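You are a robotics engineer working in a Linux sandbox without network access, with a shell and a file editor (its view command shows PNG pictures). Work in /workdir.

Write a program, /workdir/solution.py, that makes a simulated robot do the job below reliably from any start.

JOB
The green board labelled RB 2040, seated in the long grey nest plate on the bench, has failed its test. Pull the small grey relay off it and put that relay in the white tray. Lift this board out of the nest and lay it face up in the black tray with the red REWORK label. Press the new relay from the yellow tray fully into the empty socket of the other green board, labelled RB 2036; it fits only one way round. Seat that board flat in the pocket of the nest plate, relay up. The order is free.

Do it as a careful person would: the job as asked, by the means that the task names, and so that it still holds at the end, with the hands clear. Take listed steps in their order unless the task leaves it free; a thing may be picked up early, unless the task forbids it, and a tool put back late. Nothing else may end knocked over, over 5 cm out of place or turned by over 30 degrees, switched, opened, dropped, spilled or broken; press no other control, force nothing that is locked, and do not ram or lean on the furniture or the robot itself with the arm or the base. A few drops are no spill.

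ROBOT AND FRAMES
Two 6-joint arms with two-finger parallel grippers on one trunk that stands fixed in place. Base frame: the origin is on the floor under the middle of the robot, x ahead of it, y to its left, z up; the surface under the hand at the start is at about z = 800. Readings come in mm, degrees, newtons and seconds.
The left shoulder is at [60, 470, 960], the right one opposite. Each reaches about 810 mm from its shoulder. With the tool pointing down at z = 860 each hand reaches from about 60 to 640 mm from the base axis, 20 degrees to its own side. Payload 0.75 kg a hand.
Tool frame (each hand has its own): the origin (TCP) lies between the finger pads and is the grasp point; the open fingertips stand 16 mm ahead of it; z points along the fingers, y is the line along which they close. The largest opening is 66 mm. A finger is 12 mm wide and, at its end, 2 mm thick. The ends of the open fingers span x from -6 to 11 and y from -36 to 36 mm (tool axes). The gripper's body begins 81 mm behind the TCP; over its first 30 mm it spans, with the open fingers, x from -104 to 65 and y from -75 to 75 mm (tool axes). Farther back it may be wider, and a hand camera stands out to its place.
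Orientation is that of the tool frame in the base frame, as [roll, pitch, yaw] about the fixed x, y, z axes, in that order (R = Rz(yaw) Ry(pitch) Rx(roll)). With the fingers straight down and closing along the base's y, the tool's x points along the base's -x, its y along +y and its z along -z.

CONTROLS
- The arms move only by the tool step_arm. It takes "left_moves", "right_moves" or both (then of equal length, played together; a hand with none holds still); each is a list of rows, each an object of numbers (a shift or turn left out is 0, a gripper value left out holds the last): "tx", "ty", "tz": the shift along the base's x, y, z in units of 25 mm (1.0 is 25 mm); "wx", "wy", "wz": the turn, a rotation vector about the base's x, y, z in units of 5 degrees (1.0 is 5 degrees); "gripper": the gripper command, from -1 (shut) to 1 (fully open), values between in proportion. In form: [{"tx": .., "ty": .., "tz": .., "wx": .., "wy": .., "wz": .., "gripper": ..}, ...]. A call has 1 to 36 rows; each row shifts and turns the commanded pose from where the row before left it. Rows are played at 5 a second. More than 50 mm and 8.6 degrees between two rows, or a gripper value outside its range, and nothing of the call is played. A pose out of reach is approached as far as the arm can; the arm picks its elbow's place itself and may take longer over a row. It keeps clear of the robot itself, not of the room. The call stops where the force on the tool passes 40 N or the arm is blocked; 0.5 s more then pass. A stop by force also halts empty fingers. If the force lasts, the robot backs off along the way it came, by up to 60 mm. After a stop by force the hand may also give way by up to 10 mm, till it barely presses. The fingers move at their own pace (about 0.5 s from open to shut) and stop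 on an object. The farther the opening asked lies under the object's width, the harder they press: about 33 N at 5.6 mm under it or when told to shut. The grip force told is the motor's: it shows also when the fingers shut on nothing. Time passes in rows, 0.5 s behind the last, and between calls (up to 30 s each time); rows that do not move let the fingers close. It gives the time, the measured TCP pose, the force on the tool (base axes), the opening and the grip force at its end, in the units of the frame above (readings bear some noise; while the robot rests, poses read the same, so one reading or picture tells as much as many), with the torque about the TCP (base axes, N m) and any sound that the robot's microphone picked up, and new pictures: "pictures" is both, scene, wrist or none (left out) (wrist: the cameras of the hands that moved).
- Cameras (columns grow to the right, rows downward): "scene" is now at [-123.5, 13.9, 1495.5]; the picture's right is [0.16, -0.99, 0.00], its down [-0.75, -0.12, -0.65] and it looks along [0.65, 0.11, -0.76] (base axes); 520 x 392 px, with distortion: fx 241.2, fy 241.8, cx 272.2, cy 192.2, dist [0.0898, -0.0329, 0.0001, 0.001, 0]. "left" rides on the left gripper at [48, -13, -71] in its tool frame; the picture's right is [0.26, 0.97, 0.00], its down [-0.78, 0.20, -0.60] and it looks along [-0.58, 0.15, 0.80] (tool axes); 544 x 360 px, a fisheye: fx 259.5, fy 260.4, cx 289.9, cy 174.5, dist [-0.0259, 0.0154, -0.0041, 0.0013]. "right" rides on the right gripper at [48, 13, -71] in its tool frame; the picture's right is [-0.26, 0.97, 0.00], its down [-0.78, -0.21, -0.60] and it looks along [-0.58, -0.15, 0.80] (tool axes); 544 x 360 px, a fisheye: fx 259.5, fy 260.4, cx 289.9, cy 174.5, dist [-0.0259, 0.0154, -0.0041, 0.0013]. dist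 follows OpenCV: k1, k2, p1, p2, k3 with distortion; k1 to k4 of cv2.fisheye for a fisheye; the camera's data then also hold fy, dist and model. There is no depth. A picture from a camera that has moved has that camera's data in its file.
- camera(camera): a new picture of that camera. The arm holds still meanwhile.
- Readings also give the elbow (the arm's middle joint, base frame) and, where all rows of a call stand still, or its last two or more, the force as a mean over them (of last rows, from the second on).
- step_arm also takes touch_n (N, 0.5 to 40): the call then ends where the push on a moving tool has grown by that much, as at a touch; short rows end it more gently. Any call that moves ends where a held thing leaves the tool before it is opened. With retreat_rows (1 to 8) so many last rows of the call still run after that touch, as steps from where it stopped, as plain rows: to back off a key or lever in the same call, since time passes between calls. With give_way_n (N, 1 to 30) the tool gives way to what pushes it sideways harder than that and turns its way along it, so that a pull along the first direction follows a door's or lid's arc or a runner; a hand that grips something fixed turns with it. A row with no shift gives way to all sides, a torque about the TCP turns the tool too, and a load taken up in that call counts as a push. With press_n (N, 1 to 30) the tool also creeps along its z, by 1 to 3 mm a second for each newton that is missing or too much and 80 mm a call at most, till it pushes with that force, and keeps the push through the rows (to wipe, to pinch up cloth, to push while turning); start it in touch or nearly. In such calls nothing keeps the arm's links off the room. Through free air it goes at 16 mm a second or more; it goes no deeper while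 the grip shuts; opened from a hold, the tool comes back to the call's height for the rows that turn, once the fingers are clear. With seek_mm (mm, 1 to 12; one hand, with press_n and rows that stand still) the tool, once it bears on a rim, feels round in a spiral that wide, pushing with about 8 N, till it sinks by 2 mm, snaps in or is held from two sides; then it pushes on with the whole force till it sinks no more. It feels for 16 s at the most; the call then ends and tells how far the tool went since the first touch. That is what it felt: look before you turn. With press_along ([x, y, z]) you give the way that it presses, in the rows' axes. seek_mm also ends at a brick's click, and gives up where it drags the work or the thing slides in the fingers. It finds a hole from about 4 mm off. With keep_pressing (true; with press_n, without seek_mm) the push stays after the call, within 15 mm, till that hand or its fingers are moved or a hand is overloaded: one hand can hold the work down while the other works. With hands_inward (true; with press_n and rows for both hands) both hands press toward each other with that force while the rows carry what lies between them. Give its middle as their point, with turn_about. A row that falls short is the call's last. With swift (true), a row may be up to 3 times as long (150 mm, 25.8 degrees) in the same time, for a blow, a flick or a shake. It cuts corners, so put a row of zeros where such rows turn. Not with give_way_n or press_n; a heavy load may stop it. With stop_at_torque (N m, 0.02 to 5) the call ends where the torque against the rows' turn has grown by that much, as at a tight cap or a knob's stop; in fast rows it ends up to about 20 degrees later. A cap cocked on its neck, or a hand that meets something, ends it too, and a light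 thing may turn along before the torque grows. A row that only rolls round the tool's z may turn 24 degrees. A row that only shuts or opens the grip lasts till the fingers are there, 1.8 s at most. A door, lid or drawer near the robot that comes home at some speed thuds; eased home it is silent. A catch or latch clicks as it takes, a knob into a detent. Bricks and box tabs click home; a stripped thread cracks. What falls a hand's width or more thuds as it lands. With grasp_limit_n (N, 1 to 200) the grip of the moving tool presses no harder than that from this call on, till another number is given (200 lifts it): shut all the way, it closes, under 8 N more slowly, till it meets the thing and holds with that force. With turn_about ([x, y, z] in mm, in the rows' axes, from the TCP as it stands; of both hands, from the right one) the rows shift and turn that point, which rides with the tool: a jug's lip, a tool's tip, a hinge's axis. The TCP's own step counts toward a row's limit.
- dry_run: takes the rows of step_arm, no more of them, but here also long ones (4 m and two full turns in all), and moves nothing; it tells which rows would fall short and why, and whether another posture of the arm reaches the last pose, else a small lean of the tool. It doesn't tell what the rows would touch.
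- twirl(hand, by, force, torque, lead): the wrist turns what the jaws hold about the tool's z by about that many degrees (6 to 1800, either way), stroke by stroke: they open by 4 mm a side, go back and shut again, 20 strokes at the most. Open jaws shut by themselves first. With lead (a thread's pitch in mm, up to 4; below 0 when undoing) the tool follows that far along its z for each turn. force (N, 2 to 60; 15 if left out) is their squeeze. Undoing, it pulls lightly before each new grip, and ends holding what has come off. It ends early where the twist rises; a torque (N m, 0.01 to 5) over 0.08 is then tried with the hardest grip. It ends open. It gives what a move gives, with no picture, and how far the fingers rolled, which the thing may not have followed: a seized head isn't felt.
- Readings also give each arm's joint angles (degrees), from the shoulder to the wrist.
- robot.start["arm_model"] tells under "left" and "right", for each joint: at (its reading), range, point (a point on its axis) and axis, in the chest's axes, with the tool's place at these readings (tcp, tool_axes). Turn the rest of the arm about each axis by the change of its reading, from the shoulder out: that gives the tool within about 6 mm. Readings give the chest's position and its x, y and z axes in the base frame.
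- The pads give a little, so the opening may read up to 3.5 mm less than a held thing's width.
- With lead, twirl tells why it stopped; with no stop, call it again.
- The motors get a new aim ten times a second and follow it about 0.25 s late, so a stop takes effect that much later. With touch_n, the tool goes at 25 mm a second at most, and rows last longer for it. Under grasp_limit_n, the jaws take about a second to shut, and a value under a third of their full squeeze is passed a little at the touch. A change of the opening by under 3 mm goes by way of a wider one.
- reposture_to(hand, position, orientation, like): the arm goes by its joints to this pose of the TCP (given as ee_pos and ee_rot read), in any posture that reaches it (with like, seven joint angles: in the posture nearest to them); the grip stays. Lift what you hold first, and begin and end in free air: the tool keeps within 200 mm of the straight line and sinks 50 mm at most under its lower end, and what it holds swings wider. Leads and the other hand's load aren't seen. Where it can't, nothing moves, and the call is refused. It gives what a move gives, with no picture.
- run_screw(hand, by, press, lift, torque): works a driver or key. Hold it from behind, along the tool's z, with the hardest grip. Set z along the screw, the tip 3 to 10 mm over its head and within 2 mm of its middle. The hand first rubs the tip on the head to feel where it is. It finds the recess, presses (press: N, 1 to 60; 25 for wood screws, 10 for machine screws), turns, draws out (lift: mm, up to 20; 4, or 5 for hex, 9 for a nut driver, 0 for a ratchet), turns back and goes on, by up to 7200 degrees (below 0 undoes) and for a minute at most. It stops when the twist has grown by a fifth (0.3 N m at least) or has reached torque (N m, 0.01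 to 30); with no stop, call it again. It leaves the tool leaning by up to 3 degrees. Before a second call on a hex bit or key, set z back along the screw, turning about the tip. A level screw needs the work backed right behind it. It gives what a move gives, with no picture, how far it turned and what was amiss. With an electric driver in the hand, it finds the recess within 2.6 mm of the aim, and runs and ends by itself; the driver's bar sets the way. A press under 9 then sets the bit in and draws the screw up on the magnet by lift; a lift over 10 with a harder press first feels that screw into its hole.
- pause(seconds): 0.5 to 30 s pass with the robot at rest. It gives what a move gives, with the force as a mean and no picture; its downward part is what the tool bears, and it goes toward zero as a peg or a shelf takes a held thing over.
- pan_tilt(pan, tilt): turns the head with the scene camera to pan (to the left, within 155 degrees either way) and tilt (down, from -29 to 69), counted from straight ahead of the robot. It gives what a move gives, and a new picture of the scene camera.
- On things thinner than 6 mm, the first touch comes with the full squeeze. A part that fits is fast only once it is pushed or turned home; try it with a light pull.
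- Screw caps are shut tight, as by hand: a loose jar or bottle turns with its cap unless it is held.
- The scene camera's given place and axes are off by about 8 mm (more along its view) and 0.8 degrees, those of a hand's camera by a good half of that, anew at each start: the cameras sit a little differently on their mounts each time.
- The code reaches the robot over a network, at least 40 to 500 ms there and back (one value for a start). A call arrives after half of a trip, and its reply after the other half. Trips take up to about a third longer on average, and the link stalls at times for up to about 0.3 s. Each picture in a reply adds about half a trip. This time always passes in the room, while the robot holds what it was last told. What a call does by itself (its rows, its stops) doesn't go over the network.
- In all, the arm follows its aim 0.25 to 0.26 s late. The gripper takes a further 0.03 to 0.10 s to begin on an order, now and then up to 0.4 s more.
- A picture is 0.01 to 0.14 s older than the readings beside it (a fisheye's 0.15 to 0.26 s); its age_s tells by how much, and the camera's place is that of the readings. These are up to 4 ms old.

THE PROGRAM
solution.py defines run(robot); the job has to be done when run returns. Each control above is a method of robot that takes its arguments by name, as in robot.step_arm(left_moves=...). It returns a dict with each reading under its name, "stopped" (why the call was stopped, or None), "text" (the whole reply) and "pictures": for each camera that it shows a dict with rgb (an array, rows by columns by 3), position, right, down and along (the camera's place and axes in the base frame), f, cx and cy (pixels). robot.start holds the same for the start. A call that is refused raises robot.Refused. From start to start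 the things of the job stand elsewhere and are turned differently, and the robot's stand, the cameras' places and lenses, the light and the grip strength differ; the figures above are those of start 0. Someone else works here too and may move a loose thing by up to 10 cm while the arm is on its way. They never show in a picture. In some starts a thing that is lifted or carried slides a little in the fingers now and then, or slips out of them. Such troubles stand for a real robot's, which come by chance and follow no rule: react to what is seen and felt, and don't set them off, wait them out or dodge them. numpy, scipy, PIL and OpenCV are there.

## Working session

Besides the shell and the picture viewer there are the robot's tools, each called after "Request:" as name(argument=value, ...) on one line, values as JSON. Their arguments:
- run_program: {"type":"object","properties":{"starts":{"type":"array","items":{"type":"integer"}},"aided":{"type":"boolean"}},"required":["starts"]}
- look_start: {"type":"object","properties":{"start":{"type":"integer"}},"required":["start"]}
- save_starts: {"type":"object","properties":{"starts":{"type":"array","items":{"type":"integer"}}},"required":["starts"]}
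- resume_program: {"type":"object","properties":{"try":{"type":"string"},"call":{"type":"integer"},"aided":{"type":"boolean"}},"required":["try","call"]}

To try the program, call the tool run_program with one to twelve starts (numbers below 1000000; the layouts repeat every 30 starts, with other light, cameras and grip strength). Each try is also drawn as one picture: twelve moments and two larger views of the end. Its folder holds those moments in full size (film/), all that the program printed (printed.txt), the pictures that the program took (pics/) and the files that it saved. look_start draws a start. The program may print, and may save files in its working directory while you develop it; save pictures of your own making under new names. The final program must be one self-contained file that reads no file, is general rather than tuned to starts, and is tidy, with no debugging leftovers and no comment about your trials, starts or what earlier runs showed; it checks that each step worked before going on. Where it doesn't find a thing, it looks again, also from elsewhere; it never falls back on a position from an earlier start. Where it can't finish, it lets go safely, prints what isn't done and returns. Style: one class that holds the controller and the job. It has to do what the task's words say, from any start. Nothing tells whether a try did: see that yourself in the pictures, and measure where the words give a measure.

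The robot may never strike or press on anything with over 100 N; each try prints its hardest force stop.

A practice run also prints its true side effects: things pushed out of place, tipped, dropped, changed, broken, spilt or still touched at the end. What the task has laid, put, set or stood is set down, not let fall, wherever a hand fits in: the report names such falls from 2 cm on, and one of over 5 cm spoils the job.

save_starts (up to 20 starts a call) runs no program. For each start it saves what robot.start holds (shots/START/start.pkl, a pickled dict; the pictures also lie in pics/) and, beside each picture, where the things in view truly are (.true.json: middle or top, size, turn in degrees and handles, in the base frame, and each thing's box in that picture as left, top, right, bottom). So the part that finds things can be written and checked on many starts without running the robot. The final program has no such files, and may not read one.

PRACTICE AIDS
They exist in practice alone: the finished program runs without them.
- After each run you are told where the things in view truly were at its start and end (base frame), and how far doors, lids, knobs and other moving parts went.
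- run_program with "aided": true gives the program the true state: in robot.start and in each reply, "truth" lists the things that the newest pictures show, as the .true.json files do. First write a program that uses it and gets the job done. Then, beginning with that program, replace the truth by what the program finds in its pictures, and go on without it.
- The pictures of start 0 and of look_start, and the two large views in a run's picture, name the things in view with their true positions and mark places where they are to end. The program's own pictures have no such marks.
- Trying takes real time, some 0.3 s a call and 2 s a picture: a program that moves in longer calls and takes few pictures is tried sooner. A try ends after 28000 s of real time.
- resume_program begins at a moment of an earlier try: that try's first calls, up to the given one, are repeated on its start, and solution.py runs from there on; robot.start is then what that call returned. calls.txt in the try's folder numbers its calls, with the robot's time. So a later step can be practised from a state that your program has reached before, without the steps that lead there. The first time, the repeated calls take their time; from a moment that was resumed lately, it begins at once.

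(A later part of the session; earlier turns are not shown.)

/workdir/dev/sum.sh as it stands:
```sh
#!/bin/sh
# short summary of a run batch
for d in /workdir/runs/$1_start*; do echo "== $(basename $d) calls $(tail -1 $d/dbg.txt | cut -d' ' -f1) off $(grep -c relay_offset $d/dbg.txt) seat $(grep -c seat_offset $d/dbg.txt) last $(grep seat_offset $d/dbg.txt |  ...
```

Request:
run_program(starts=[202,215,216,217,218,219,220,221,222,223,224,225], aided=true)

```text
start 202: the program ran to its end; ended at 519 s after 181 calls; force stops 0; side effects: none; picture: runs/044_start202/film.png
truly, at the start (base frame, mm): relay board middle [500.0, 28.0, 816.0], turned 90.0 degrees; plug-in relay middle [496.0, 46.0, 820.0], turned 90.0 degrees; weighing tray middle [320.0, 28.0, 817.0], turned 90.0 degrees; rework tray top [330.0, -192.0, 804.0], turned 90.0 degrees; empty-socket board middle [281.0, 294.0, 806.0], turned -29.0 degrees; grey nest pocket top [500.0, 28.0, 809.0], turned 90.0 degrees; rework tray middle [330.0, -192.0, 811.0], turned 90.0 degrees; nest plate middle [500.0, -2.0, 812.0], turned 90.0 degrees; plug-in relay middle [445.0, 283.0, 810.0], turned 90.0 degrees; relay tray middle [430.0, 308.0, 809.0], turned 90.0 degrees; start button middle [555.0, 447.0, 860.0], slid to -0.0 (shut 0.0, open 4.0)
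truly, at the end (base frame, mm): relay board middle [327.0, -177.0, 810.0], turned 89.0 degrees; plug-in relay middle [341.0, 16.0, 810.0], turned 90.0 degrees; weighing tray middle [320.0, 28.0, 817.0], turned 90.0 degrees; rework tray top [330.0, -192.0, 804.0], turned 90.0 degrees; empty-socket board middle [501.0, 28.0, 816.0], turned 90.0 degrees; grey nest pocket top [500.0, 29.0, 809.0], turned 90.0 degrees; relay tray middle [430.0, 308.0, 809.0], turned 90.0 degrees; lid valve lever middle [552.0, -545.0, 896.0], turned to -25.0 degrees (shut -25.0, open 25.0); rework tray middle [330.0, -192.0, 811.0], turned 90.0 degrees; start button middle [555.0, 447.0, 860.0], slid to -0.0 (shut 0.0, open 4.0); reset button middle [555.0, 505.0, 860.0], slid to -0.0 (shut 0.0, open 4.0); mode dial middle [580.0, 580.0, 864.0], turned to 0.0 degrees (shut 0.0, open 120.0); emergency stop button middle [620.0, 455.0, 878.0], slid to 0.0 (shut 0.0, open 8.0); tester power switch middle [580.0, 648.0, 864.0], turned to 60.0 degrees (shut 0.0, open 60.0); tool drawer middle [408.0, -510.0, 617.0], slid to 0.0 (shut 0.0, open 380.0)
truly, parts that move: start button slides from 0 (shut) to 4 (open) mm: -0 at the start, -0 to -0 on the way, -0 at the end; reset button slides from 0 (shut) to 4 (open) mm: -0 at the start, -0 to -0 on the way, -0 at the end; mode dial turns from 0 (shut) to 120 (open) degrees: 0 at the start, 0 to 0 on the way, 0 at the end; emergency stop button slides from 0 (shut) to 8 (open) mm: 0 at the start, 0 to 0 on the way, 0 at the end; tester power switch turns from 0 (shut) to 60 (open) degrees: 60 at the start, 60 to 60 on the way, 60 at the end; lid valve lever turns from -25 (shut) to 25 (open) degrees: -25 at the start, -25 to -25 on the way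, -25 at the end; tool drawer slides from 0 (shut) to 380 (open) mm: 0 at the start, 0 to 0 on the way, 0 at the end; acrylic lid turns from 0 (shut) to 80 (open) degrees: -0 at the start, -0 to -0 on the way, -0 at the end
Done: putting the old relay in the white tray
Done: laying board RB 2040 in the black tray
Done: pressing the new relay into board RB 2036
Done: seating board RB 2036 in the nest

start 215: the program ran to its end; ended at 496 s after 184 calls; force stops 0; side effects: none; picture: runs/044_start215/film.png
truly, at the start (base frame, mm): relay board middle [551.0, 10.0, 816.0], turned 90.0 degrees; plug-in relay middle [547.0, 28.0, 820.0], turned 90.0 degrees; weighing tray middle [371.0, 10.0, 817.0], turned 90.0 degrees; rework tray top [381.0, -210.0, 804.0], turned 90.0 degrees; empty-socket board middle [286.0, 159.0, 806.0], turned 114.0 degrees; grey nest pocket top [551.0, 10.0, 809.0], turned 90.0 degrees; plug-in relay middle [496.0, 265.0, 810.0], turned 90.0 degrees; relay tray middle [481.0, 290.0, 809.0], turned 90.0 degrees; lid valve lever middle [552.0, -495.0, 896.0], turned to -25.0 degrees (shut -25.0, open 25.0); nest plate middle [551.0, -20.0, 812.0], turned 90.0 degrees
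truly, at the end (base frame, mm): relay board middle [371.0, -199.0, 810.0], turned 88.0 degrees; plug-in relay middle [360.0, -4.0, 810.0], turned 89.0 degrees; weighing tray middle [371.0, 10.0, 817.0], turned 90.0 degrees; rework tray top [381.0, -210.0, 804.0], turned 90.0 degrees; empty-socket board middle [552.0, 9.0, 816.0], turned 90.0 degrees; grey nest pocket top [551.0, 10.0, 809.0], turned 90.0 degrees; lid valve lever middle [552.0, -495.0, 896.0], turned to -25.0 degrees (shut -25.0, open 25.0); start button middle [555.0, 497.0, 860.0], slid to -0.0 (shut 0.0, open 4.0); rework tray middle [381.0, -210.0, 811.0], turned 90.0 degrees; relay tray middle [481.0, 290.0, 809.0], turned 90.0 degrees; reset button middle [555.0, 555.0, 860.0], slid to -0.0 (shut 0.0, open 4.0); emergency stop button middle [620.0, 505.0, 878.0], slid to 0.0 (shut 0.0, open 8.0); mode dial middle [580.0, 630.0, 864.0], turned to 0.0 degrees (shut 0.0, open 120.0); tool drawer middle [408.0, -460.0, 617.0], slid to 0.0 (shut 0.0, open 380.0); tester power switch middle [580.0, 698.0, 864.0], turned to 60.0 degrees (shut 0.0, open 60.0)
truly, parts that move: lid valve lever turns from -25 (shut) to 25 (open) degrees: -25 at the start, -25 to -25 on the way, -25 at the end; start button slides from 0 (shut) to 4 (open) mm: -0 at the start, -0 to -0 on the way, -0 at the end; reset button slides from 0 (shut) to 4 (open) mm: -0 at the start, -0 to -0 on the way, -0 at the end; emergency stop button slides from 0 (shut) to 8 (open) mm: 0 at the start, 0 to 0 on the way, 0 at the end; mode dial turns from 0 (shut) to 120 (open) degrees: 0 at the start, 0 to 0 on the way, 0 at the end; tester power switch turns from 0 (shut) to 60 (open) degrees: 60 at the start, 60 to 60 on the way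, 60 at the end; tool drawer slides from 0 (shut) to 380 (open) mm: 0 at the start, 0 to 0 on the way, 0 at the end; acrylic lid turns from 0 (shut) to 80 (open) degrees: -0 at the start, -0 to -0 on the way, -0 at the end
Done: putting the old relay in the white tray
Done: laying board RB 2040 in the black tray
Done: pressing the new relay into board RB 2036
Done: seating board RB 2036 in the nest

start 216: the program ran to its end; ended at 456 s after 164 calls; force stops 0; side effects: none; picture: runs/044_start216/film.png
truly, at the start (base frame, mm): relay board middle [500.0, 177.0, 816.0], turned 90.0 degrees; plug-in relay middle [496.0, 195.0, 820.0], turned 90.0 degrees; weighing tray middle [288.0, 184.0, 817.0], turned -4.0 degrees; rework tray top [330.0, -43.0, 804.0], turned 90.0 degrees; empty-socket board middle [293.0, 373.0, 806.0], turned 16.0 degrees; grey nest pocket top [500.0, 177.0, 809.0], turned 90.0 degrees; rework tray middle [330.0, -43.0, 811.0], turned 90.0 degrees; relay tray middle [430.0, 457.0, 809.0], turned 90.0 degrees; plug-in relay middle [445.0, 432.0, 810.0], turned 90.0 degrees; nest plate middle [500.0, 147.0, 812.0], turned 90.0 degrees; start button middle [555.0, 547.0, 860.0], slid to -0.0 (shut 0.0, open 4.0); reset button middle [555.0, 605.0, 860.0], slid to -0.0 (shut 0.0, open 4.0); emergency stop button middle [620.0, 555.0, 878.0], slid to 0.0 (shut 0.0, open 8.0)
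truly, at the end (base frame, mm): relay board middle [324.0, -20.0, 810.0], turned -87.0 degrees; plug-in relay middle [290.0, 169.0, 810.0], turned -107.0 degrees; weighing tray middle [288.0, 184.0, 817.0], turned -4.0 degrees; rework tray top [330.0, -43.0, 804.0], turned 90.0 degrees; empty-socket board middle [500.0, 177.0, 816.0], turned 90.0 degrees; grey nest pocket top [500.0, 177.0, 809.0], turned 90.0 degrees; relay tray middle [430.0, 457.0, 809.0], turned 90.0 degrees; lid valve lever middle [552.0, -445.0, 896.0], turned to -25.0 degrees (shut -25.0, open 25.0); start button middle [555.0, 547.0, 860.0], slid to -0.0 (shut 0.0, open 4.0); reset button middle [555.0, 605.0, 860.0], slid to -0.0 (shut 0.0, open 4.0); plug-in relay middle [496.0, 195.0, 820.0], turned 90.0 degrees; emergency stop button middle [620.0, 555.0, 878.0], slid to 0.0 (shut 0.0, open 8.0); mode dial middle [580.0, 680.0, 864.0], turned to 0.0 degrees (shut 0.0, open 120.0); tool drawer middle [408.0, -410.0, 617.0], slid to 0.0 (shut 0.0, open 380.0); nest plate middle [500.0, 147.0, 812.0], turned 90.0 degrees
truly, parts that move: start button slides from 0 (shut) to 4 (open) mm: -0 at the start, -0 to -0 on the way, -0 at the end; reset button slides from 0 (shut) to 4 (open) mm: -0 at the start, -0 to -0 on the way, -0 at the end; emergency stop button slides from 0 (shut) to 8 (open) mm: 0 at the start, 0 to 0 on the way, 0 at the end; mode dial turns from 0 (shut) to 120 (open) degrees: 0 at the start, 0 to 0 on the way, 0 at the end; lid valve lever turns from -25 (shut) to 25 (open) degrees: -25 at the start, -25 to -25 on the way, -25 at the end; tool drawer slides from 0 (shut) to 380 (open) mm: 0 at the start, 0 to 0 on the way, 0 at the end; acrylic lid turns from 0 (shut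) to 80 (open) degrees: -0 at the start, -0 to -0 on the way, -0 at the end; outer clamp bar turns from 0 (shut) to 88 (open) degrees: 0 at the start, 0 to 0 on the way, 0 at the end
Done: putting the old relay in the white tray
Done: laying board RB 2040 in the black tray
Done: pressing the new relay into board RB 2036
Done: seating board RB 2036 in the nest

start 217: the program ran to its end; ended at 545 s after 189 calls; force stops 0; side effects: none; picture: runs/044_start217/film.png
truly, at the start (base frame, mm): relay board middle [500.0, 184.0, 816.0], turned 90.0 degrees; plug-in relay middle [496.0, 202.0, 820.0], turned 90.0 degrees; weighing tray middle [322.0, 228.0, 817.0], turned 88.0 degrees; rework tray top [308.0, -109.0, 804.0], turned -92.0 degrees; empty-socket board middle [286.0, 398.0, 806.0], turned -78.0 degrees; grey nest pocket top [500.0, 184.0, 809.0], turned 90.0 degrees; rework tray middle [308.0, -109.0, 811.0], turned -92.0 degrees; plug-in relay middle [445.0, 439.0, 810.0], turned 90.0 degrees; relay tray middle [430.0, 464.0, 809.0], turned 90.0 degrees; nest plate middle [500.0, 154.0, 812.0], turned 90.0 degrees; start button middle [555.0, 497.0, 860.0], slid to -0.0 (shut 0.0, open 4.0); reset button middle [555.0, 555.0, 860.0], slid to -0.0 (shut 0.0, open 4.0); emergency stop button middle [620.0, 505.0, 878.0], slid to 0.0 (shut 0.0, open 8.0); mode dial middle [580.0, 630.0, 864.0], turned to 0.0 degrees (shut 0.0, open 120.0)
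truly, at the end (base frame, mm): relay board middle [304.0, -98.0, 810.0], turned -89.0 degrees; plug-in relay middle [325.0, 196.0, 810.0], turned -89.0 degrees; weighing tray middle [322.0, 227.0, 817.0], turned 88.0 degrees; rework tray top [308.0, -109.0, 804.0], turned -92.0 degrees; empty-socket board middle [501.0, 184.0, 816.0], turned 90.0 degrees; grey nest pocket top [500.0, 184.0, 809.0], turned 90.0 degrees; relay tray middle [430.0, 464.0, 809.0], turned 90.0 degrees; lid valve lever middle [552.0, -495.0, 896.0], turned to -25.0 degrees (shut -25.0, open 25.0); start button middle [555.0, 497.0, 860.0], slid to -0.0 (shut 0.0, open 4.0); reset button middle [555.0, 555.0, 860.0], slid to -0.0 (shut 0.0, open 4.0); emergency stop button middle [620.0, 505.0, 878.0], slid to 0.0 (shut 0.0, open 8.0); mode dial middle [580.0, 630.0, 864.0], turned to 0.0 degrees (shut 0.0, open 120.0); plug-in relay middle [497.0, 202.0, 820.0], turned 89.0 degrees; rework tray middle [308.0, -109.0, 811.0], turned -92.0 degrees; tool drawer middle [408.0, -460.0, 617.0], slid to 0.0 (shut 0.0, open 380.0); tester power switch middle [580.0, 698.0, 864.0], turned to 60.0 degrees (shut 0.0, open 60.0)
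truly, parts that move: start button slides from 0 (shut) to 4 (open) mm: -0 at the start, -0 to -0 on the way, -0 at the end; reset button slides from 0 (shut) to 4 (open) mm: -0 at the start, -0 to -0 on the way, -0 at the end; emergency stop button slides from 0 (shut) to 8 (open) mm: 0 at the start, 0 to 0 on the way, 0 at the end; mode dial turns from 0 (shut) to 120 (open) degrees: 0 at the start, 0 to 0 on the way, 0 at the end; tester power switch turns from 0 (shut) to 60 (open) degrees: 60 at the start, 60 to 60 on the way, 60 at the end; lid valve lever turns from -25 (shut) to 25 (open) degrees: -25 at the start, -25 to -25 on the way, -25 at the end; tool drawer slides from 0 (shut) to 380 (open) mm: 0 at the start, 0 to 0 on the way, 0 at the end; outer clamp bar turns from 0 (shut) to 88 (open) degrees: 0 at the start, 0 to 0 on the way, 0 at the end
Done: putting the old relay in the white tray
Done: laying board RB 2040 in the black tray
Done: pressing the new relay into board RB 2036
Done: seating board RB 2036 in the nest

start 218: the program ran to its end; ended at 570 s after 194 calls; force stops 0; side effects: none; picture: runs/044_start218/film.png
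truly, at the start (base frame, mm): relay board middle [500.0, -108.0, 816.0], turned 90.0 degrees; plug-in relay middle [496.0, -90.0, 820.0], turned 90.0 degrees; weighing tray middle [316.0, -116.0, 817.0], turned 179.0 degrees; rework tray top [330.0, -328.0, 804.0], turned 90.0 degrees; empty-socket board middle [287.0, 63.0, 806.0], turned 74.0 degrees; grey nest pocket top [500.0, -108.0, 809.0], turned 90.0 degrees; plug-in relay middle [445.0, 147.0, 810.0], turned 90.0 degrees; relay tray middle [430.0, 172.0, 809.0], turned 90.0 degrees; rework tray middle [330.0, -328.0, 811.0], turned 90.0 degrees; nest plate middle [500.0, -138.0, 812.0], turned 90.0 degrees; lid valve lever middle [552.0, -445.0, 896.0], turned to -25.0 degrees (shut -25.0, open 25.0)
truly, at the end (base frame, mm): relay board middle [320.0, -337.0, 810.0], turned -90.0 degrees; plug-in relay middle [310.0, -105.0, 810.0], turned -165.0 degrees; weighing tray middle [316.0, -116.0, 817.0], turned 179.0 degrees; rework tray top [330.0, -328.0, 804.0], turned 90.0 degrees; empty-socket board middle [501.0, -109.0, 816.0], turned 90.0 degrees; grey nest pocket top [500.0, -109.0, 809.0], turned 90.0 degrees; rework tray middle [330.0, -328.0, 811.0], turned 90.0 degrees; lid valve lever middle [552.0, -445.0, 896.0], turned to -25.0 degrees (shut -25.0, open 25.0); start button middle [555.0, 547.0, 860.0], slid to -0.0 (shut 0.0, open 4.0); reset button middle [555.0, 605.0, 860.0], slid to -0.0 (shut 0.0, open 4.0); relay tray middle [430.0, 172.0, 809.0], turned 90.0 degrees; emergency stop button middle [620.0, 555.0, 878.0], slid to 0.0 (shut 0.0, open 8.0); mode dial middle [580.0, 680.0, 864.0], turned to 0.0 degrees (shut 0.0, open 120.0); tool drawer middle [408.0, -410.0, 617.0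], slid to 0.0 (shut 0.0, open 380.0)
truly, parts that move: lid valve lever turns from -25 (shut) to 25 (open) degrees: -25 at the start, -25 to -25 on the way, -25 at the end; start button slides from 0 (shut) to 4 (open) mm: -0 at the start, -0 to -0 on the way, -0 at the end; emergency stop button slides from 0 (shut) to 8 (open) mm: 0 at the start, 0 to 0 on the way, 0 at the end; tool drawer slides from 0 (shut) to 380 (open) mm: 0 at the start, 0 to 0 on the way, 0 at the end; reset button slides from 0 (shut) to 4 (open) mm: -0 at the start, -0 to -0 on the way, -0 at the end; mode dial turns from 0 (shut) to 120 (open) degrees: 0 at the start, 0 to 0 on the way, 0 at the end; acrylic lid turns from 0 (shut) to 80 (open) degrees: -0 at the start, -0 to -0 on the way, -0 at the end; inner clamp bar turns from 0 (shut) to 88 (open) degrees: 0 at the start, 0 to 0 on the way, 0 at the end
Done: putting the old relay in the white tray
Done: laying board RB 2040 in the black tray
Done: pressing the new relay into board RB 2036
Done: seating board RB 2036 in the nest

start 219: the program ran to its end; ended at 523 s after 176 calls; force stops 0; side effects: none; picture: runs/044_start219/film.png
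truly, at the start (base frame, mm): relay board middle [455.0, 10.0, 816.0], turned 90.0 degrees; plug-in relay middle [451.0, 28.0, 820.0], turned 90.0 degrees; weighing tray middle [275.0, 10.0, 817.0], turned 90.0 degrees; rework tray top [285.0, -210.0, 804.0], turned 90.0 degrees; empty-socket board middle [276.0, 165.0, 806.0], turned 178.0 degrees; grey nest pocket top [455.0, 10.0, 809.0], turned 90.0 degrees; rework tray middle [285.0, -210.0, 811.0], turned 90.0 degrees; nest plate middle [455.0, -20.0, 812.0], turned 90.0 degrees; plug-in relay middle [400.0, 265.0, 810.0], turned 90.0 degrees; relay tray middle [385.0, 290.0, 809.0], turned 90.0 degrees
truly, at the end (base frame, mm): relay board middle [283.0, -206.0, 810.0], turned 90.0 degrees; plug-in relay middle [274.0, 8.0, 810.0], turned 106.0 degrees; weighing tray middle [275.0, 10.0, 817.0], turned 90.0 degrees; rework tray top [285.0, -210.0, 804.0], turned 90.0 degrees; empty-socket board middle [454.0, 11.0, 816.0], turned 91.0 degrees; grey nest pocket top [455.0, 10.0, 809.0], turned 90.0 degrees; relay tray middle [385.0, 290.0, 809.0], turned 90.0 degrees; rework tray middle [285.0, -210.0, 811.0], turned 90.0 degrees; lid valve lever middle [552.0, -495.0, 896.0], turned to -25.0 degrees (shut -25.0, open 25.0); start button middle [555.0, 497.0, 860.0], slid to -0.0 (shut 0.0, open 4.0); reset button middle [555.0, 555.0, 860.0], slid to -0.0 (shut 0.0, open 4.0); emergency stop button middle [620.0, 505.0, 878.0], slid to 0.0 (shut 0.0, open 8.0); mode dial middle [580.0, 630.0, 864.0], turned to 0.0 degrees (shut 0.0, open 120.0); tool drawer middle [408.0, -460.0, 617.0], slid to 0.0 (shut 0.0, open 380.0); tester power switch middle [580.0, 698.0, 864.0], turned to 60.0 degrees (shut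 0.0, open 60.0)
truly, parts that move: start button slides from 0 (shut) to 4 (open) mm: -0 at the start, -0 to -0 on the way, -0 at the end; reset button slides from 0 (shut) to 4 (open) mm: -0 at the start, -0 to -0 on the way, -0 at the end; emergency stop button slides from 0 (shut) to 8 (open) mm: 0 at the start, 0 to 0 on the way, 0 at the end; mode dial turns from 0 (shut) to 120 (open) degrees: 0 at the start, 0 to 0 on the way, 0 at the end; tester power switch turns from 0 (shut) to 60 (open) degrees: 60 at the start, 60 to 60 on the way, 60 at the end; lid valve lever turns from -25 (shut) to 25 (open) degrees: -25 at the start, -25 to -25 on the way, -25 at the end; tool drawer slides from 0 (shut) to 380 (open) mm: 0 at the start, 0 to 0 on the way, 0 at the end; acrylic lid turns from 0 (shut) to 80 (open) degrees: -0 at the start, -0 to -0 on the way, -0 at the end
Done: putting the old relay in the white tray
Done: laying board RB 2040 in the black tray
Done: pressing the new relay into board RB 2036
Done: seating board RB 2036 in the nest

start 220: the program ran to its end; ended at 534 s after 187 calls; force stops 0; side effects: none; picture: runs/044_start220/film.png
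truly, at the start (base frame, mm): relay board middle [500.0, 129.0, 816.0], turned 90.0 degrees; plug-in relay middle [496.0, 147.0, 820.0], turned 90.0 degrees; weighing tray middle [296.0, 128.0, 817.0], turned 170.0 degrees; rework tray top [330.0, -91.0, 804.0], turned 90.0 degrees; empty-socket board middle [263.0, 380.0, 806.0], turned -89.0 degrees; grey nest pocket top [500.0, 129.0, 809.0], turned 90.0 degrees; rework tray middle [330.0, -91.0, 811.0], turned 90.0 degrees; nest plate middle [500.0, 99.0, 812.0], turned 90.0 degrees; plug-in relay middle [445.0, 384.0, 810.0], turned 90.0 degrees; relay tray middle [430.0, 409.0, 809.0], turned 90.0 degrees; start button middle [555.0, 547.0, 860.0], slid to -0.0 (shut 0.0, open 4.0); reset button middle [555.0, 605.0, 860.0], slid to -0.0 (shut 0.0, open 4.0); emergency stop button middle [620.0, 555.0, 878.0], slid to 0.0 (shut 0.0, open 8.0)
truly, at the end (base frame, mm): relay board middle [335.0, -70.0, 810.0], turned -89.0 degrees; plug-in relay middle [297.0, 128.0, 810.0], turned -98.0 degrees; weighing tray middle [296.0, 128.0, 817.0], turned 170.0 degrees; rework tray top [330.0, -91.0, 804.0], turned 90.0 degrees; empty-socket board middle [500.0, 131.0, 816.0], turned 90.0 degrees; grey nest pocket top [500.0, 130.0, 809.0], turned 90.0 degrees; relay tray middle [430.0, 409.0, 809.0], turned 90.0 degrees; lid valve lever middle [552.0, -445.0, 896.0], turned to -25.0 degrees (shut -25.0, open 25.0); start button middle [555.0, 547.0, 860.0], slid to -0.0 (shut 0.0, open 4.0); reset button middle [555.0, 605.0, 860.0], slid to -0.0 (shut 0.0, open 4.0); emergency stop button middle [620.0, 555.0, 878.0], slid to 0.0 (shut 0.0, open 8.0); rework tray middle [330.0, -91.0, 811.0], turned 90.0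 degrees; tool drawer middle [408.0, -410.0, 617.0], slid to 0.0 (shut 0.0, open 380.0); mode dial middle [580.0, 680.0, 864.0], turned to 0.0 degrees (shut 0.0, open 120.0); plug-in relay middle [496.0, 149.0, 820.0], turned 90.0 degrees
truly, parts that move: start button slides from 0 (shut) to 4 (open) mm: -0 at the start, -0 to -0 on the way, -0 at the end; reset button slides from 0 (shut) to 4 (open) mm: -0 at the start, -0 to -0 on the way, -0 at the end; emergency stop button slides from 0 (shut) to 8 (open) mm: 0 at the start, 0 to 0 on the way, 0 at the end; lid valve lever turns from -25 (shut) to 25 (open) degrees: -25 at the start, -25 to -25 on the way, -25 at the end; tool drawer slides from 0 (shut) to 380 (open) mm: 0 at the start, 0 to 0 on the way, 0 at the end; mode dial turns from 0 (shut) to 120 (open) degrees: 0 at the start, 0 to 0 on the way, 0 at the end; acrylic lid turns from 0 (shut) to 80 (open) degrees: -0 at the start, -0 to -0 on the way, -0 at the end; outer clamp bar turns from 0 (shut) to 88 (open) degrees: 0 at the start, 0 to 0 on the way, 0 at the end
Done: putting the old relay in the white tray
Done: laying board RB 2040 in the black tray
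Done: pressing the new relay into board RB 2036
Done: seating board RB 2036 in the nest

start 221: the program ran to its end; ended at 495 s after 184 calls; force stops 0; side effects: none; picture: runs/044_start221/film.png
truly, at the start (base frame, mm): relay board middle [500.0, -128.0, 816.0], turned 90.0 degrees; plug-in relay middle [496.0, -110.0, 820.0], turned 90.0 degrees; weighing tray middle [283.0, -71.0, 817.0], turned 91.0 degrees; rework tray top [330.0, -348.0, 804.0], turned 90.0 degrees; empty-socket board middle [273.0, 79.0, 806.0], turned 45.0 degrees; grey nest pocket top [500.0, -128.0, 809.0], turned 90.0 degrees; plug-in relay middle [445.0, 127.0, 810.0], turned 90.0 degrees; relay tray middle [430.0, 152.0, 809.0], turned 90.0 degrees; rework tray middle [330.0, -348.0, 811.0], turned 90.0 degrees; nest plate middle [500.0, -158.0, 812.0], turned 90.0 degrees
truly, at the end (base frame, mm): relay board middle [324.0, -358.0, 810.0], turned -91.0 degrees; plug-in relay middle [284.0, -71.0, 810.0], turned -165.0 degrees; weighing tray middle [284.0, -69.0, 817.0], turned 91.0 degrees; rework tray top [330.0, -348.0, 804.0], turned 90.0 degrees; empty-socket board middle [499.0, -128.0, 816.0], turned 90.0 degrees; grey nest pocket top [500.0, -129.0, 809.0], turned 90.0 degrees; rework tray middle [330.0, -348.0, 811.0], turned 90.0 degrees; lid valve lever middle [552.0, -495.0, 896.0], turned to -25.0 degrees (shut -25.0, open 25.0); start button middle [555.0, 497.0, 860.0], slid to -0.0 (shut 0.0, open 4.0); reset button middle [555.0, 555.0, 860.0], slid to -0.0 (shut 0.0, open 4.0); emergency stop button middle [620.0, 505.0, 878.0], slid to 0.0 (shut 0.0, open 8.0); relay tray middle [430.0, 152.0, 809.0], turned 90.0 degrees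; tool drawer middle [408.0, -460.0, 617.0], slid to 0.0 (shut 0.0, open 380.0); nest plate middle [500.0, -159.0, 812.0], turned 90.0 degrees; grey nest probes middle [498.0, -129.0, 808.0], slid to -0.0 (shut 0.0, open 2.0)
truly, parts that move: start button slides from 0 (shut) to 4 (open) mm: -0 at the start, -0 to -0 on the way, -0 at the end; reset button slides from 0 (shut) to 4 (open) mm: -0 at the start, -0 to -0 on the way, -0 at the end; emergency stop button slides from 0 (shut) to 8 (open) mm: 0 at the start, 0 to 0 on the way, 0 at the end; lid valve lever turns from -25 (shut) to 25 (open) degrees: -25 at the start, -25 to -25 on the way, -25 at the end; tool drawer slides from 0 (shut) to 380 (open) mm: 0 at the start, 0 to 0 on the way, 0 at the end; acrylic lid turns from 0 (shut) to 80 (open) degrees: -0 at the start, -0 to -0 on the way, -0 at the end; inner clamp bar turns from 0 (shut) to 88 (open) degrees: 0 at the start, 0 to 0 on the way, 0 at the end; grey nest probes slides from 0 (shut) to 2 (open) mm: -0 at the start, -0 to -0 on the way, -0 at the end
Done: putting the old relay in the white tray
Done: laying board RB 2040 in the black tray
Done: pressing the new relay into board RB 2036
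Done: seating board RB 2036 in the nest

start 222: the program ran to its end; ended at 499 s after 170 calls; force stops 0; side effects: none; picture: runs/044_start222/film.png
truly, at the start (base frame, mm): relay board middle [500.0, 111.0, 816.0], turned 90.0 degrees; plug-in relay middle [496.0, 129.0, 820.0], turned 90.0 degrees; weighing tray middle [286.0, 112.0, 817.0], turned 89.0 degrees; rework tray top [330.0, -109.0, 804.0], turned 90.0 degrees; empty-socket board middle [290.0, 265.0, 806.0], turned -119.0 degrees; grey nest pocket top [500.0, 111.0, 809.0], turned 90.0 degrees; rework tray middle [330.0, -109.0, 811.0], turned 90.0 degrees; plug-in relay middle [445.0, 366.0, 810.0], turned 90.0 degrees; relay tray middle [430.0, 391.0, 809.0], turned 90.0 degrees; nest plate middle [500.0, 81.0, 812.0], turned 90.0 degrees; start button middle [555.0, 547.0, 860.0], slid to -0.0 (shut 0.0, open 4.0); emergency stop button middle [620.0, 555.0, 878.0], slid to 0.0 (shut 0.0, open 8.0); reset button middle [555.0, 605.0, 860.0], slid to -0.0 (shut 0.0, open 4.0); mode dial middle [580.0, 680.0, 864.0], turned to 0.0 degrees (shut 0.0, open 120.0); lid valve lever middle [552.0, -445.0, 896.0], turned to -25.0 degrees (shut -25.0, open 25.0); tester power switch middle [580.0, 748.0, 864.0], turned to 60.0 degrees (shut 0.0, open 60.0)
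truly, at the end (base frame, mm): relay board middle [332.0, -90.0, 810.0], turned 90.0 degrees; plug-in relay middle [292.0, 104.0, 810.0], turned 90.0 degrees; weighing tray middle [286.0, 112.0, 817.0], turned 89.0 degrees; rework tray top [330.0, -109.0, 804.0], turned 90.0 degrees; empty-socket board middle [500.0, 111.0, 816.0], turned 90.0 degrees; grey nest pocket top [500.0, 112.0, 809.0], turned 90.0 degrees; relay tray middle [430.0, 391.0, 809.0], turned 90.0 degrees; lid valve lever middle [552.0, -445.0, 896.0], turned to -25.0 degrees (shut -25.0, open 25.0); start button middle [555.0, 547.0, 860.0], slid to -0.0 (shut 0.0, open 4.0); reset button middle [555.0, 605.0, 860.0], slid to -0.0 (shut 0.0, open 4.0); emergency stop button middle [620.0, 555.0, 878.0], slid to 0.0 (shut 0.0, open 8.0); rework tray middle [330.0, -109.0, 811.0], turned 90.0 degrees; mode dial middle [580.0, 680.0, 864.0], turned to 0.0 degrees (shut 0.0, open 120.0); tool drawer middle [408.0, -410.0, 617.0], slid to 0.0 (shut 0.0, open 380.0); plug-in relay middle [496.0, 129.0, 820.0], turned 89.0 degrees
truly, parts that move: start button slides from 0 (shut) to 4 (open) mm: -0 at the start, -0 to -0 on the way, -0 at the end; emergency stop button slides from 0 (shut) to 8 (open) mm: 0 at the start, 0 to 0 on the way, 0 at the end; reset button slides from 0 (shut) to 4 (open) mm: -0 at the start, -0 to -0 on the way, -0 at the end; mode dial turns from 0 (shut) to 120 (open) degrees: 0 at the start, 0 to 0 on the way, 0 at the end; lid valve lever turns from -25 (shut) to 25 (open) degrees: -25 at the start, -25 to -25 on the way, -25 at the end; tester power switch turns from 0 (shut) to 60 (open) degrees: 60 at the start, 60 to 60 on the way, 60 at the end; tool drawer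 slides from 0 (shut) to 380 (open) mm: 0 at the start, 0 to 0 on the way, 0 at the end; acrylic lid turns from 0 (shut) to 80 (open) degrees: -0 at the start, -0 to -0 on the way, -0 at the end
Done: putting the old relay in the white tray
Done: laying board RB 2040 in the black tray
Done: pressing the new relay into board RB 2036
Done: seating board RB 2036 in the nest

start 223: the program ran to its end; ended at 545 s after 170 calls; force stops 0; side effects: none; picture: runs/044_start223/film.png
truly, at the start (base frame, mm): relay board middle [550.0, 135.0, 816.0], turned 90.0 degrees; plug-in relay middle [546.0, 153.0, 820.0], turned 90.0 degrees; weighing tray middle [370.0, 135.0, 817.0], turned 90.0 degrees; rework tray top [380.0, -85.0, 804.0], turned 90.0 degrees; empty-socket board middle [354.0, 273.0, 806.0], turned -28.0 degrees; grey nest pocket top [550.0, 135.0, 809.0], turned 90.0 degrees; rework tray middle [380.0, -85.0, 811.0], turned 90.0 degrees; plug-in relay middle [495.0, 390.0, 810.0], turned 90.0 degrees; relay tray middle [480.0, 415.0, 809.0], turned 90.0 degrees; nest plate middle [550.0, 105.0, 812.0], turned 90.0 degrees; reset button middle [605.0, 605.0, 860.0], slid to -0.0 (shut 0.0, open 4.0)
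truly, at the end (base frame, mm): relay board middle [369.0, -38.0, 810.0], turned 93.0 degrees; plug-in relay middle [367.0, 117.0, 810.0], turned 90.0 degrees; weighing tray middle [370.0, 135.0, 817.0], turned 90.0 degrees; rework tray top [380.0, -85.0, 804.0], turned 90.0 degrees; empty-socket board middle [551.0, 135.0, 816.0], turned 90.0 degrees; grey nest pocket top [550.0, 135.0, 809.0], turned 90.0 degrees; relay tray middle [480.0, 415.0, 809.0], turned 90.0 degrees; lid valve lever middle [602.0, -445.0, 896.0], turned to -25.0 degrees (shut -25.0, open 25.0); rework tray middle [380.0, -85.0, 811.0], turned 90.0 degrees
truly, parts that move: reset button slides from 0 (shut) to 4 (open) mm: -0 at the start, -0 to -0 on the way, -0 at the end; lid valve lever turns from -25 (shut) to 25 (open) degrees: -25 at the start, -25 to -25 on the way, -25 at the end; start button slides from 0 (shut) to 4 (open) mm: -0 at the start, -0 to -0 on the way, -0 at the end; acrylic lid turns from 0 (shut) to 80 (open) degrees: -0 at the start, -0 to -0 on the way, -0 at the end; outer clamp bar turns from 0 (shut) to 88 (open) degrees: 0 at the start, 0 to 0 on the way, 0 at the end; outer toggle clamp turns from 0 (shut) to 58 (open) degrees: -0 at the start, -0 to -0 on the way, -0 at the end; emergency stop button slides from 0 (shut) to 8 (open) mm: 0 at the start, 0 to 0 on the way, 0 at the end; grey nest probes slides from 0 (shut) to 2 (open) mm: -0 at the start, -0 to -0 on the way, -0 at the end
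Done: putting the old relay in the white tray
Done: laying board RB 2040 in the black tray
Done: pressing the new relay into board RB 2036
Done: seating board RB 2036 in the nest

start 224: the program ran to its end; ended at 468 s after 162 calls; force stops 0; side effects: none; picture: runs/044_start224/film.png
truly, at the start (base frame, mm): relay board middle [500.0, 101.0, 816.0], turned 90.0 degrees; plug-in relay middle [496.0, 119.0, 820.0], turned 90.0 degrees; weighing tray middle [315.0, 96.0, 817.0], turned -178.0 degrees; rework tray top [283.0, -189.0, 804.0], turned -92.0 degrees; empty-socket board middle [274.0, 246.0, 806.0], turned 131.0 degrees; grey nest pocket top [500.0, 101.0, 809.0], turned 90.0 degrees; rework tray middle [283.0, -189.0, 811.0], turned -92.0 degrees; nest plate middle [500.0, 71.0, 812.0], turned 90.0 degrees; plug-in relay middle [445.0, 356.0, 810.0], turned 90.0 degrees; relay tray middle [430.0, 381.0, 809.0], turned 90.0 degrees
truly, at the end (base frame, mm): relay board middle [277.0, -193.0, 810.0], turned 90.0 degrees; plug-in relay middle [308.0, 93.0, 810.0], turned 90.0 degrees; weighing tray middle [315.0, 96.0, 817.0], turned -178.0 degrees; rework tray top [283.0, -189.0, 804.0], turned -92.0 degrees; empty-socket board middle [501.0, 101.0, 816.0], turned 90.0 degrees; grey nest pocket top [500.0, 101.0, 809.0], turned 90.0 degrees; relay tray middle [430.0, 381.0, 809.0], turned 90.0 degrees; lid valve lever middle [552.0, -495.0, 896.0], turned to -25.0 degrees (shut -25.0, open 25.0); start button middle [555.0, 497.0, 860.0], slid to -0.0 (shut 0.0, open 4.0); rework tray middle [283.0, -189.0, 811.0], turned -92.0 degrees; reset button middle [555.0, 555.0, 860.0], slid to -0.0 (shut 0.0, open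 4.0); emergency stop button middle [620.0, 505.0, 878.0], slid to 0.0 (shut 0.0, open 8.0); mode dial middle [580.0, 630.0, 864.0], turned to 0.0 degrees (shut 0.0, open 120.0); tool drawer middle [408.0, -460.0, 617.0], slid to 0.0 (shut 0.0, open 380.0); tester power switch middle [580.0, 698.0, 864.0], turned to 60.0 degrees (shut 0.0, open 60.0)
truly, parts that move: start button slides from 0 (shut) to 4 (open) mm: -0 at the start, -0 to -0 on the way, -0 at the end; reset button slides from 0 (shut) to 4 (open) mm: -0 at the start, -0 to -0 on the way, -0 at the end; emergency stop button slides from 0 (shut) to 8 (open) mm: 0 at the start, 0 to 0 on the way, 0 at the end; mode dial turns from 0 (shut) to 120 (open) degrees: 0 at the start, 0 to 0 on the way, 0 at the end; tester power switch turns from 0 (shut) to 60 (open) degrees: 60 at the start, 60 to 60 on the way, 60 at the end; tool drawer slides from 0 (shut) to 380 (open) mm: 0 at the start, 0 to 0 on the way, 0 at the end; lid valve lever turns from -25 (shut) to 25 (open) degrees: -25 at the start, -25 to -25 on the way, -25 at the end; acrylic lid turns from 0 (shut) to 80 (open) degrees: -0 at the start, -0 to -0 on the way, -0 at the end
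Done: putting the old relay in the white tray
Done: laying board RB 2040 in the black tray
Done: pressing the new relay into board RB 2036
Done: seating board RB 2036 in the nest

start 225: the program ran to its end; ended at 605 s after 190 calls; force stops 0; side effects: none; picture: runs/044_start225/film.png
truly, at the start (base frame, mm): relay board middle [500.0, -161.0, 816.0], turned 90.0 degrees; plug-in relay middle [496.0, -143.0, 820.0], turned 90.0 degrees; weighing tray middle [317.0, -123.0, 817.0], turned -91.0 degrees; rework tray top [330.0, -381.0, 804.0], turned 90.0 degrees; empty-socket board middle [300.0, 41.0, 806.0], turned -74.0 degrees; grey nest pocket top [500.0, -161.0, 809.0], turned 90.0 degrees; plug-in relay middle [445.0, 94.0, 810.0], turned 90.0 degrees; relay tray middle [430.0, 119.0, 809.0], turned 90.0 degrees; rework tray middle [330.0, -381.0, 811.0], turned 90.0 degrees; nest plate middle [500.0, -191.0, 812.0], turned 90.0 degrees; lid valve lever middle [552.0, -495.0, 896.0], turned to -25.0 degrees (shut -25.0, open 25.0)
truly, at the end (base frame, mm): relay board middle [315.0, -391.0, 810.0], turned -90.0 degrees; plug-in relay middle [312.0, -104.0, 810.0], turned -180.0 degrees; weighing tray middle [317.0, -123.0, 817.0], turned -91.0 degrees; rework tray top [330.0, -381.0, 804.0], turned 90.0 degrees; empty-socket board middle [501.0, -161.0, 816.0], turned 90.0 degrees; grey nest pocket top [500.0, -161.0, 809.0], turned 90.0 degrees; rework tray middle [330.0, -381.0, 811.0], turned 90.0 degrees; lid valve lever middle [552.0, -495.0, 896.0], turned to -25.0 degrees (shut -25.0, open 25.0); start button middle [555.0, 497.0, 860.0], slid to -0.0 (shut 0.0, open 4.0); reset button middle [555.0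, 555.0, 860.0], slid to -0.0 (shut 0.0, open 4.0); emergency stop button middle [620.0, 505.0, 878.0], slid to 0.0 (shut 0.0, open 8.0); mode dial middle [580.0, 630.0, 864.0], turned to 0.0 degrees (shut 0.0, open 120.0); nest plate middle [500.0, -191.0, 812.0], turned 90.0 degrees; tool drawer middle [408.0, -460.0, 617.0], slid to 0.0 (shut 0.0, open 380.0); relay tray middle [430.0, 119.0, 809.0], turned 90.0 degrees; grey nest probes middle [498.0, -161.0, 808.0], slid to -0.0 (shut 0.0, open 2.0)
truly, parts that move: lid valve lever turns from -25 (shut) to 25 (open) degrees: -25 at the start, -25 to -25 on the way, -25 at the end; start button slides from 0 (shut) to 4 (open) mm: -0 at the start, -0 to -0 on the way, -0 at the end; emergency stop button slides from 0 (shut) to 8 (open) mm: 0 at the start, 0 to 0 on the way, 0 at the end; tool drawer slides from 0 (shut) to 380 (open) mm: 0 at the start, 0 to 0 on the way, 0 at the end; reset button slides from 0 (shut) to 4 (open) mm: -0 at the start, -0 to -0 on the way, -0 at the end; mode dial turns from 0 (shut) to 120 (open) degrees: 0 at the start, 0 to 0 on the way, 0 at the end; acrylic lid turns from 0 (shut) to 80 (open) degrees: -0 at the start, -0 to -0 on the way, -0 at the end; inner clamp bar turns from 0 (shut) to 88 (open) degrees: 0 at the start, 0 to 0 on the way, 0 at the end
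Done: putting the old relay in the white tray
Done: laying board RB 2040 in the black tray
Done: pressing the new relay into board RB 2036
Done: seating board RB 2036 in the nest
```

```bash
cd /workdir; cp -r src old/src_044; dev/sum.sh 044 130 5
```

```text
== 044_start202 calls 181 off 4 seat 14 last  (-1.8,-0.6,1.5 y-0.2 t0.1) 
== 044_start215 calls 184 off 5 seat 6 last  (-0.6,-1.0,0.0 y-0.1 t0.3) 
== 044_start216 calls 164 off 4 seat 6 last  (0.4,0.4,0.2 y0.0 t0.2) 
== 044_start217 calls 189 off 4 seat 7 last  (-0.2,-1.1,-0.0 y-0.2 t0.2) 
== 044_start218 calls 194 off 5 seat 6 last  (-0.6,-0.7,0.1 y0.1 t0.7) 
== 044_start219 calls 176 off 6 seat 7 last  (0.6,0.7,-0.0 y0.7 t0.2) 
== 044_start220 calls 187 off 4 seat 6 last  (1.0,-0.5,-0.9 y0.3 t0.2) 
== 044_start221 calls 184 off 4 seat 6 last  (0.2,0.6,-0.1 y0.3 t0.2) 
== 044_start222 calls 170 off 4 seat 7 last  (-0.5,0.0,0.1 y-0.2 t0.2) 
== 044_start223 calls 170 off 4 seat 6 last  (0.1,-0.8,-0.0 y-0.0 t0.2) 
== 044_start224 calls 162 off 4 seat 6 last  (0.1,-1.1,0.2 y0.0 t0.1) 
== 044_start225 calls 190 off 4 seat 7 last  (0.3,-1.1,0.1 y0.0 t0.2) 
```

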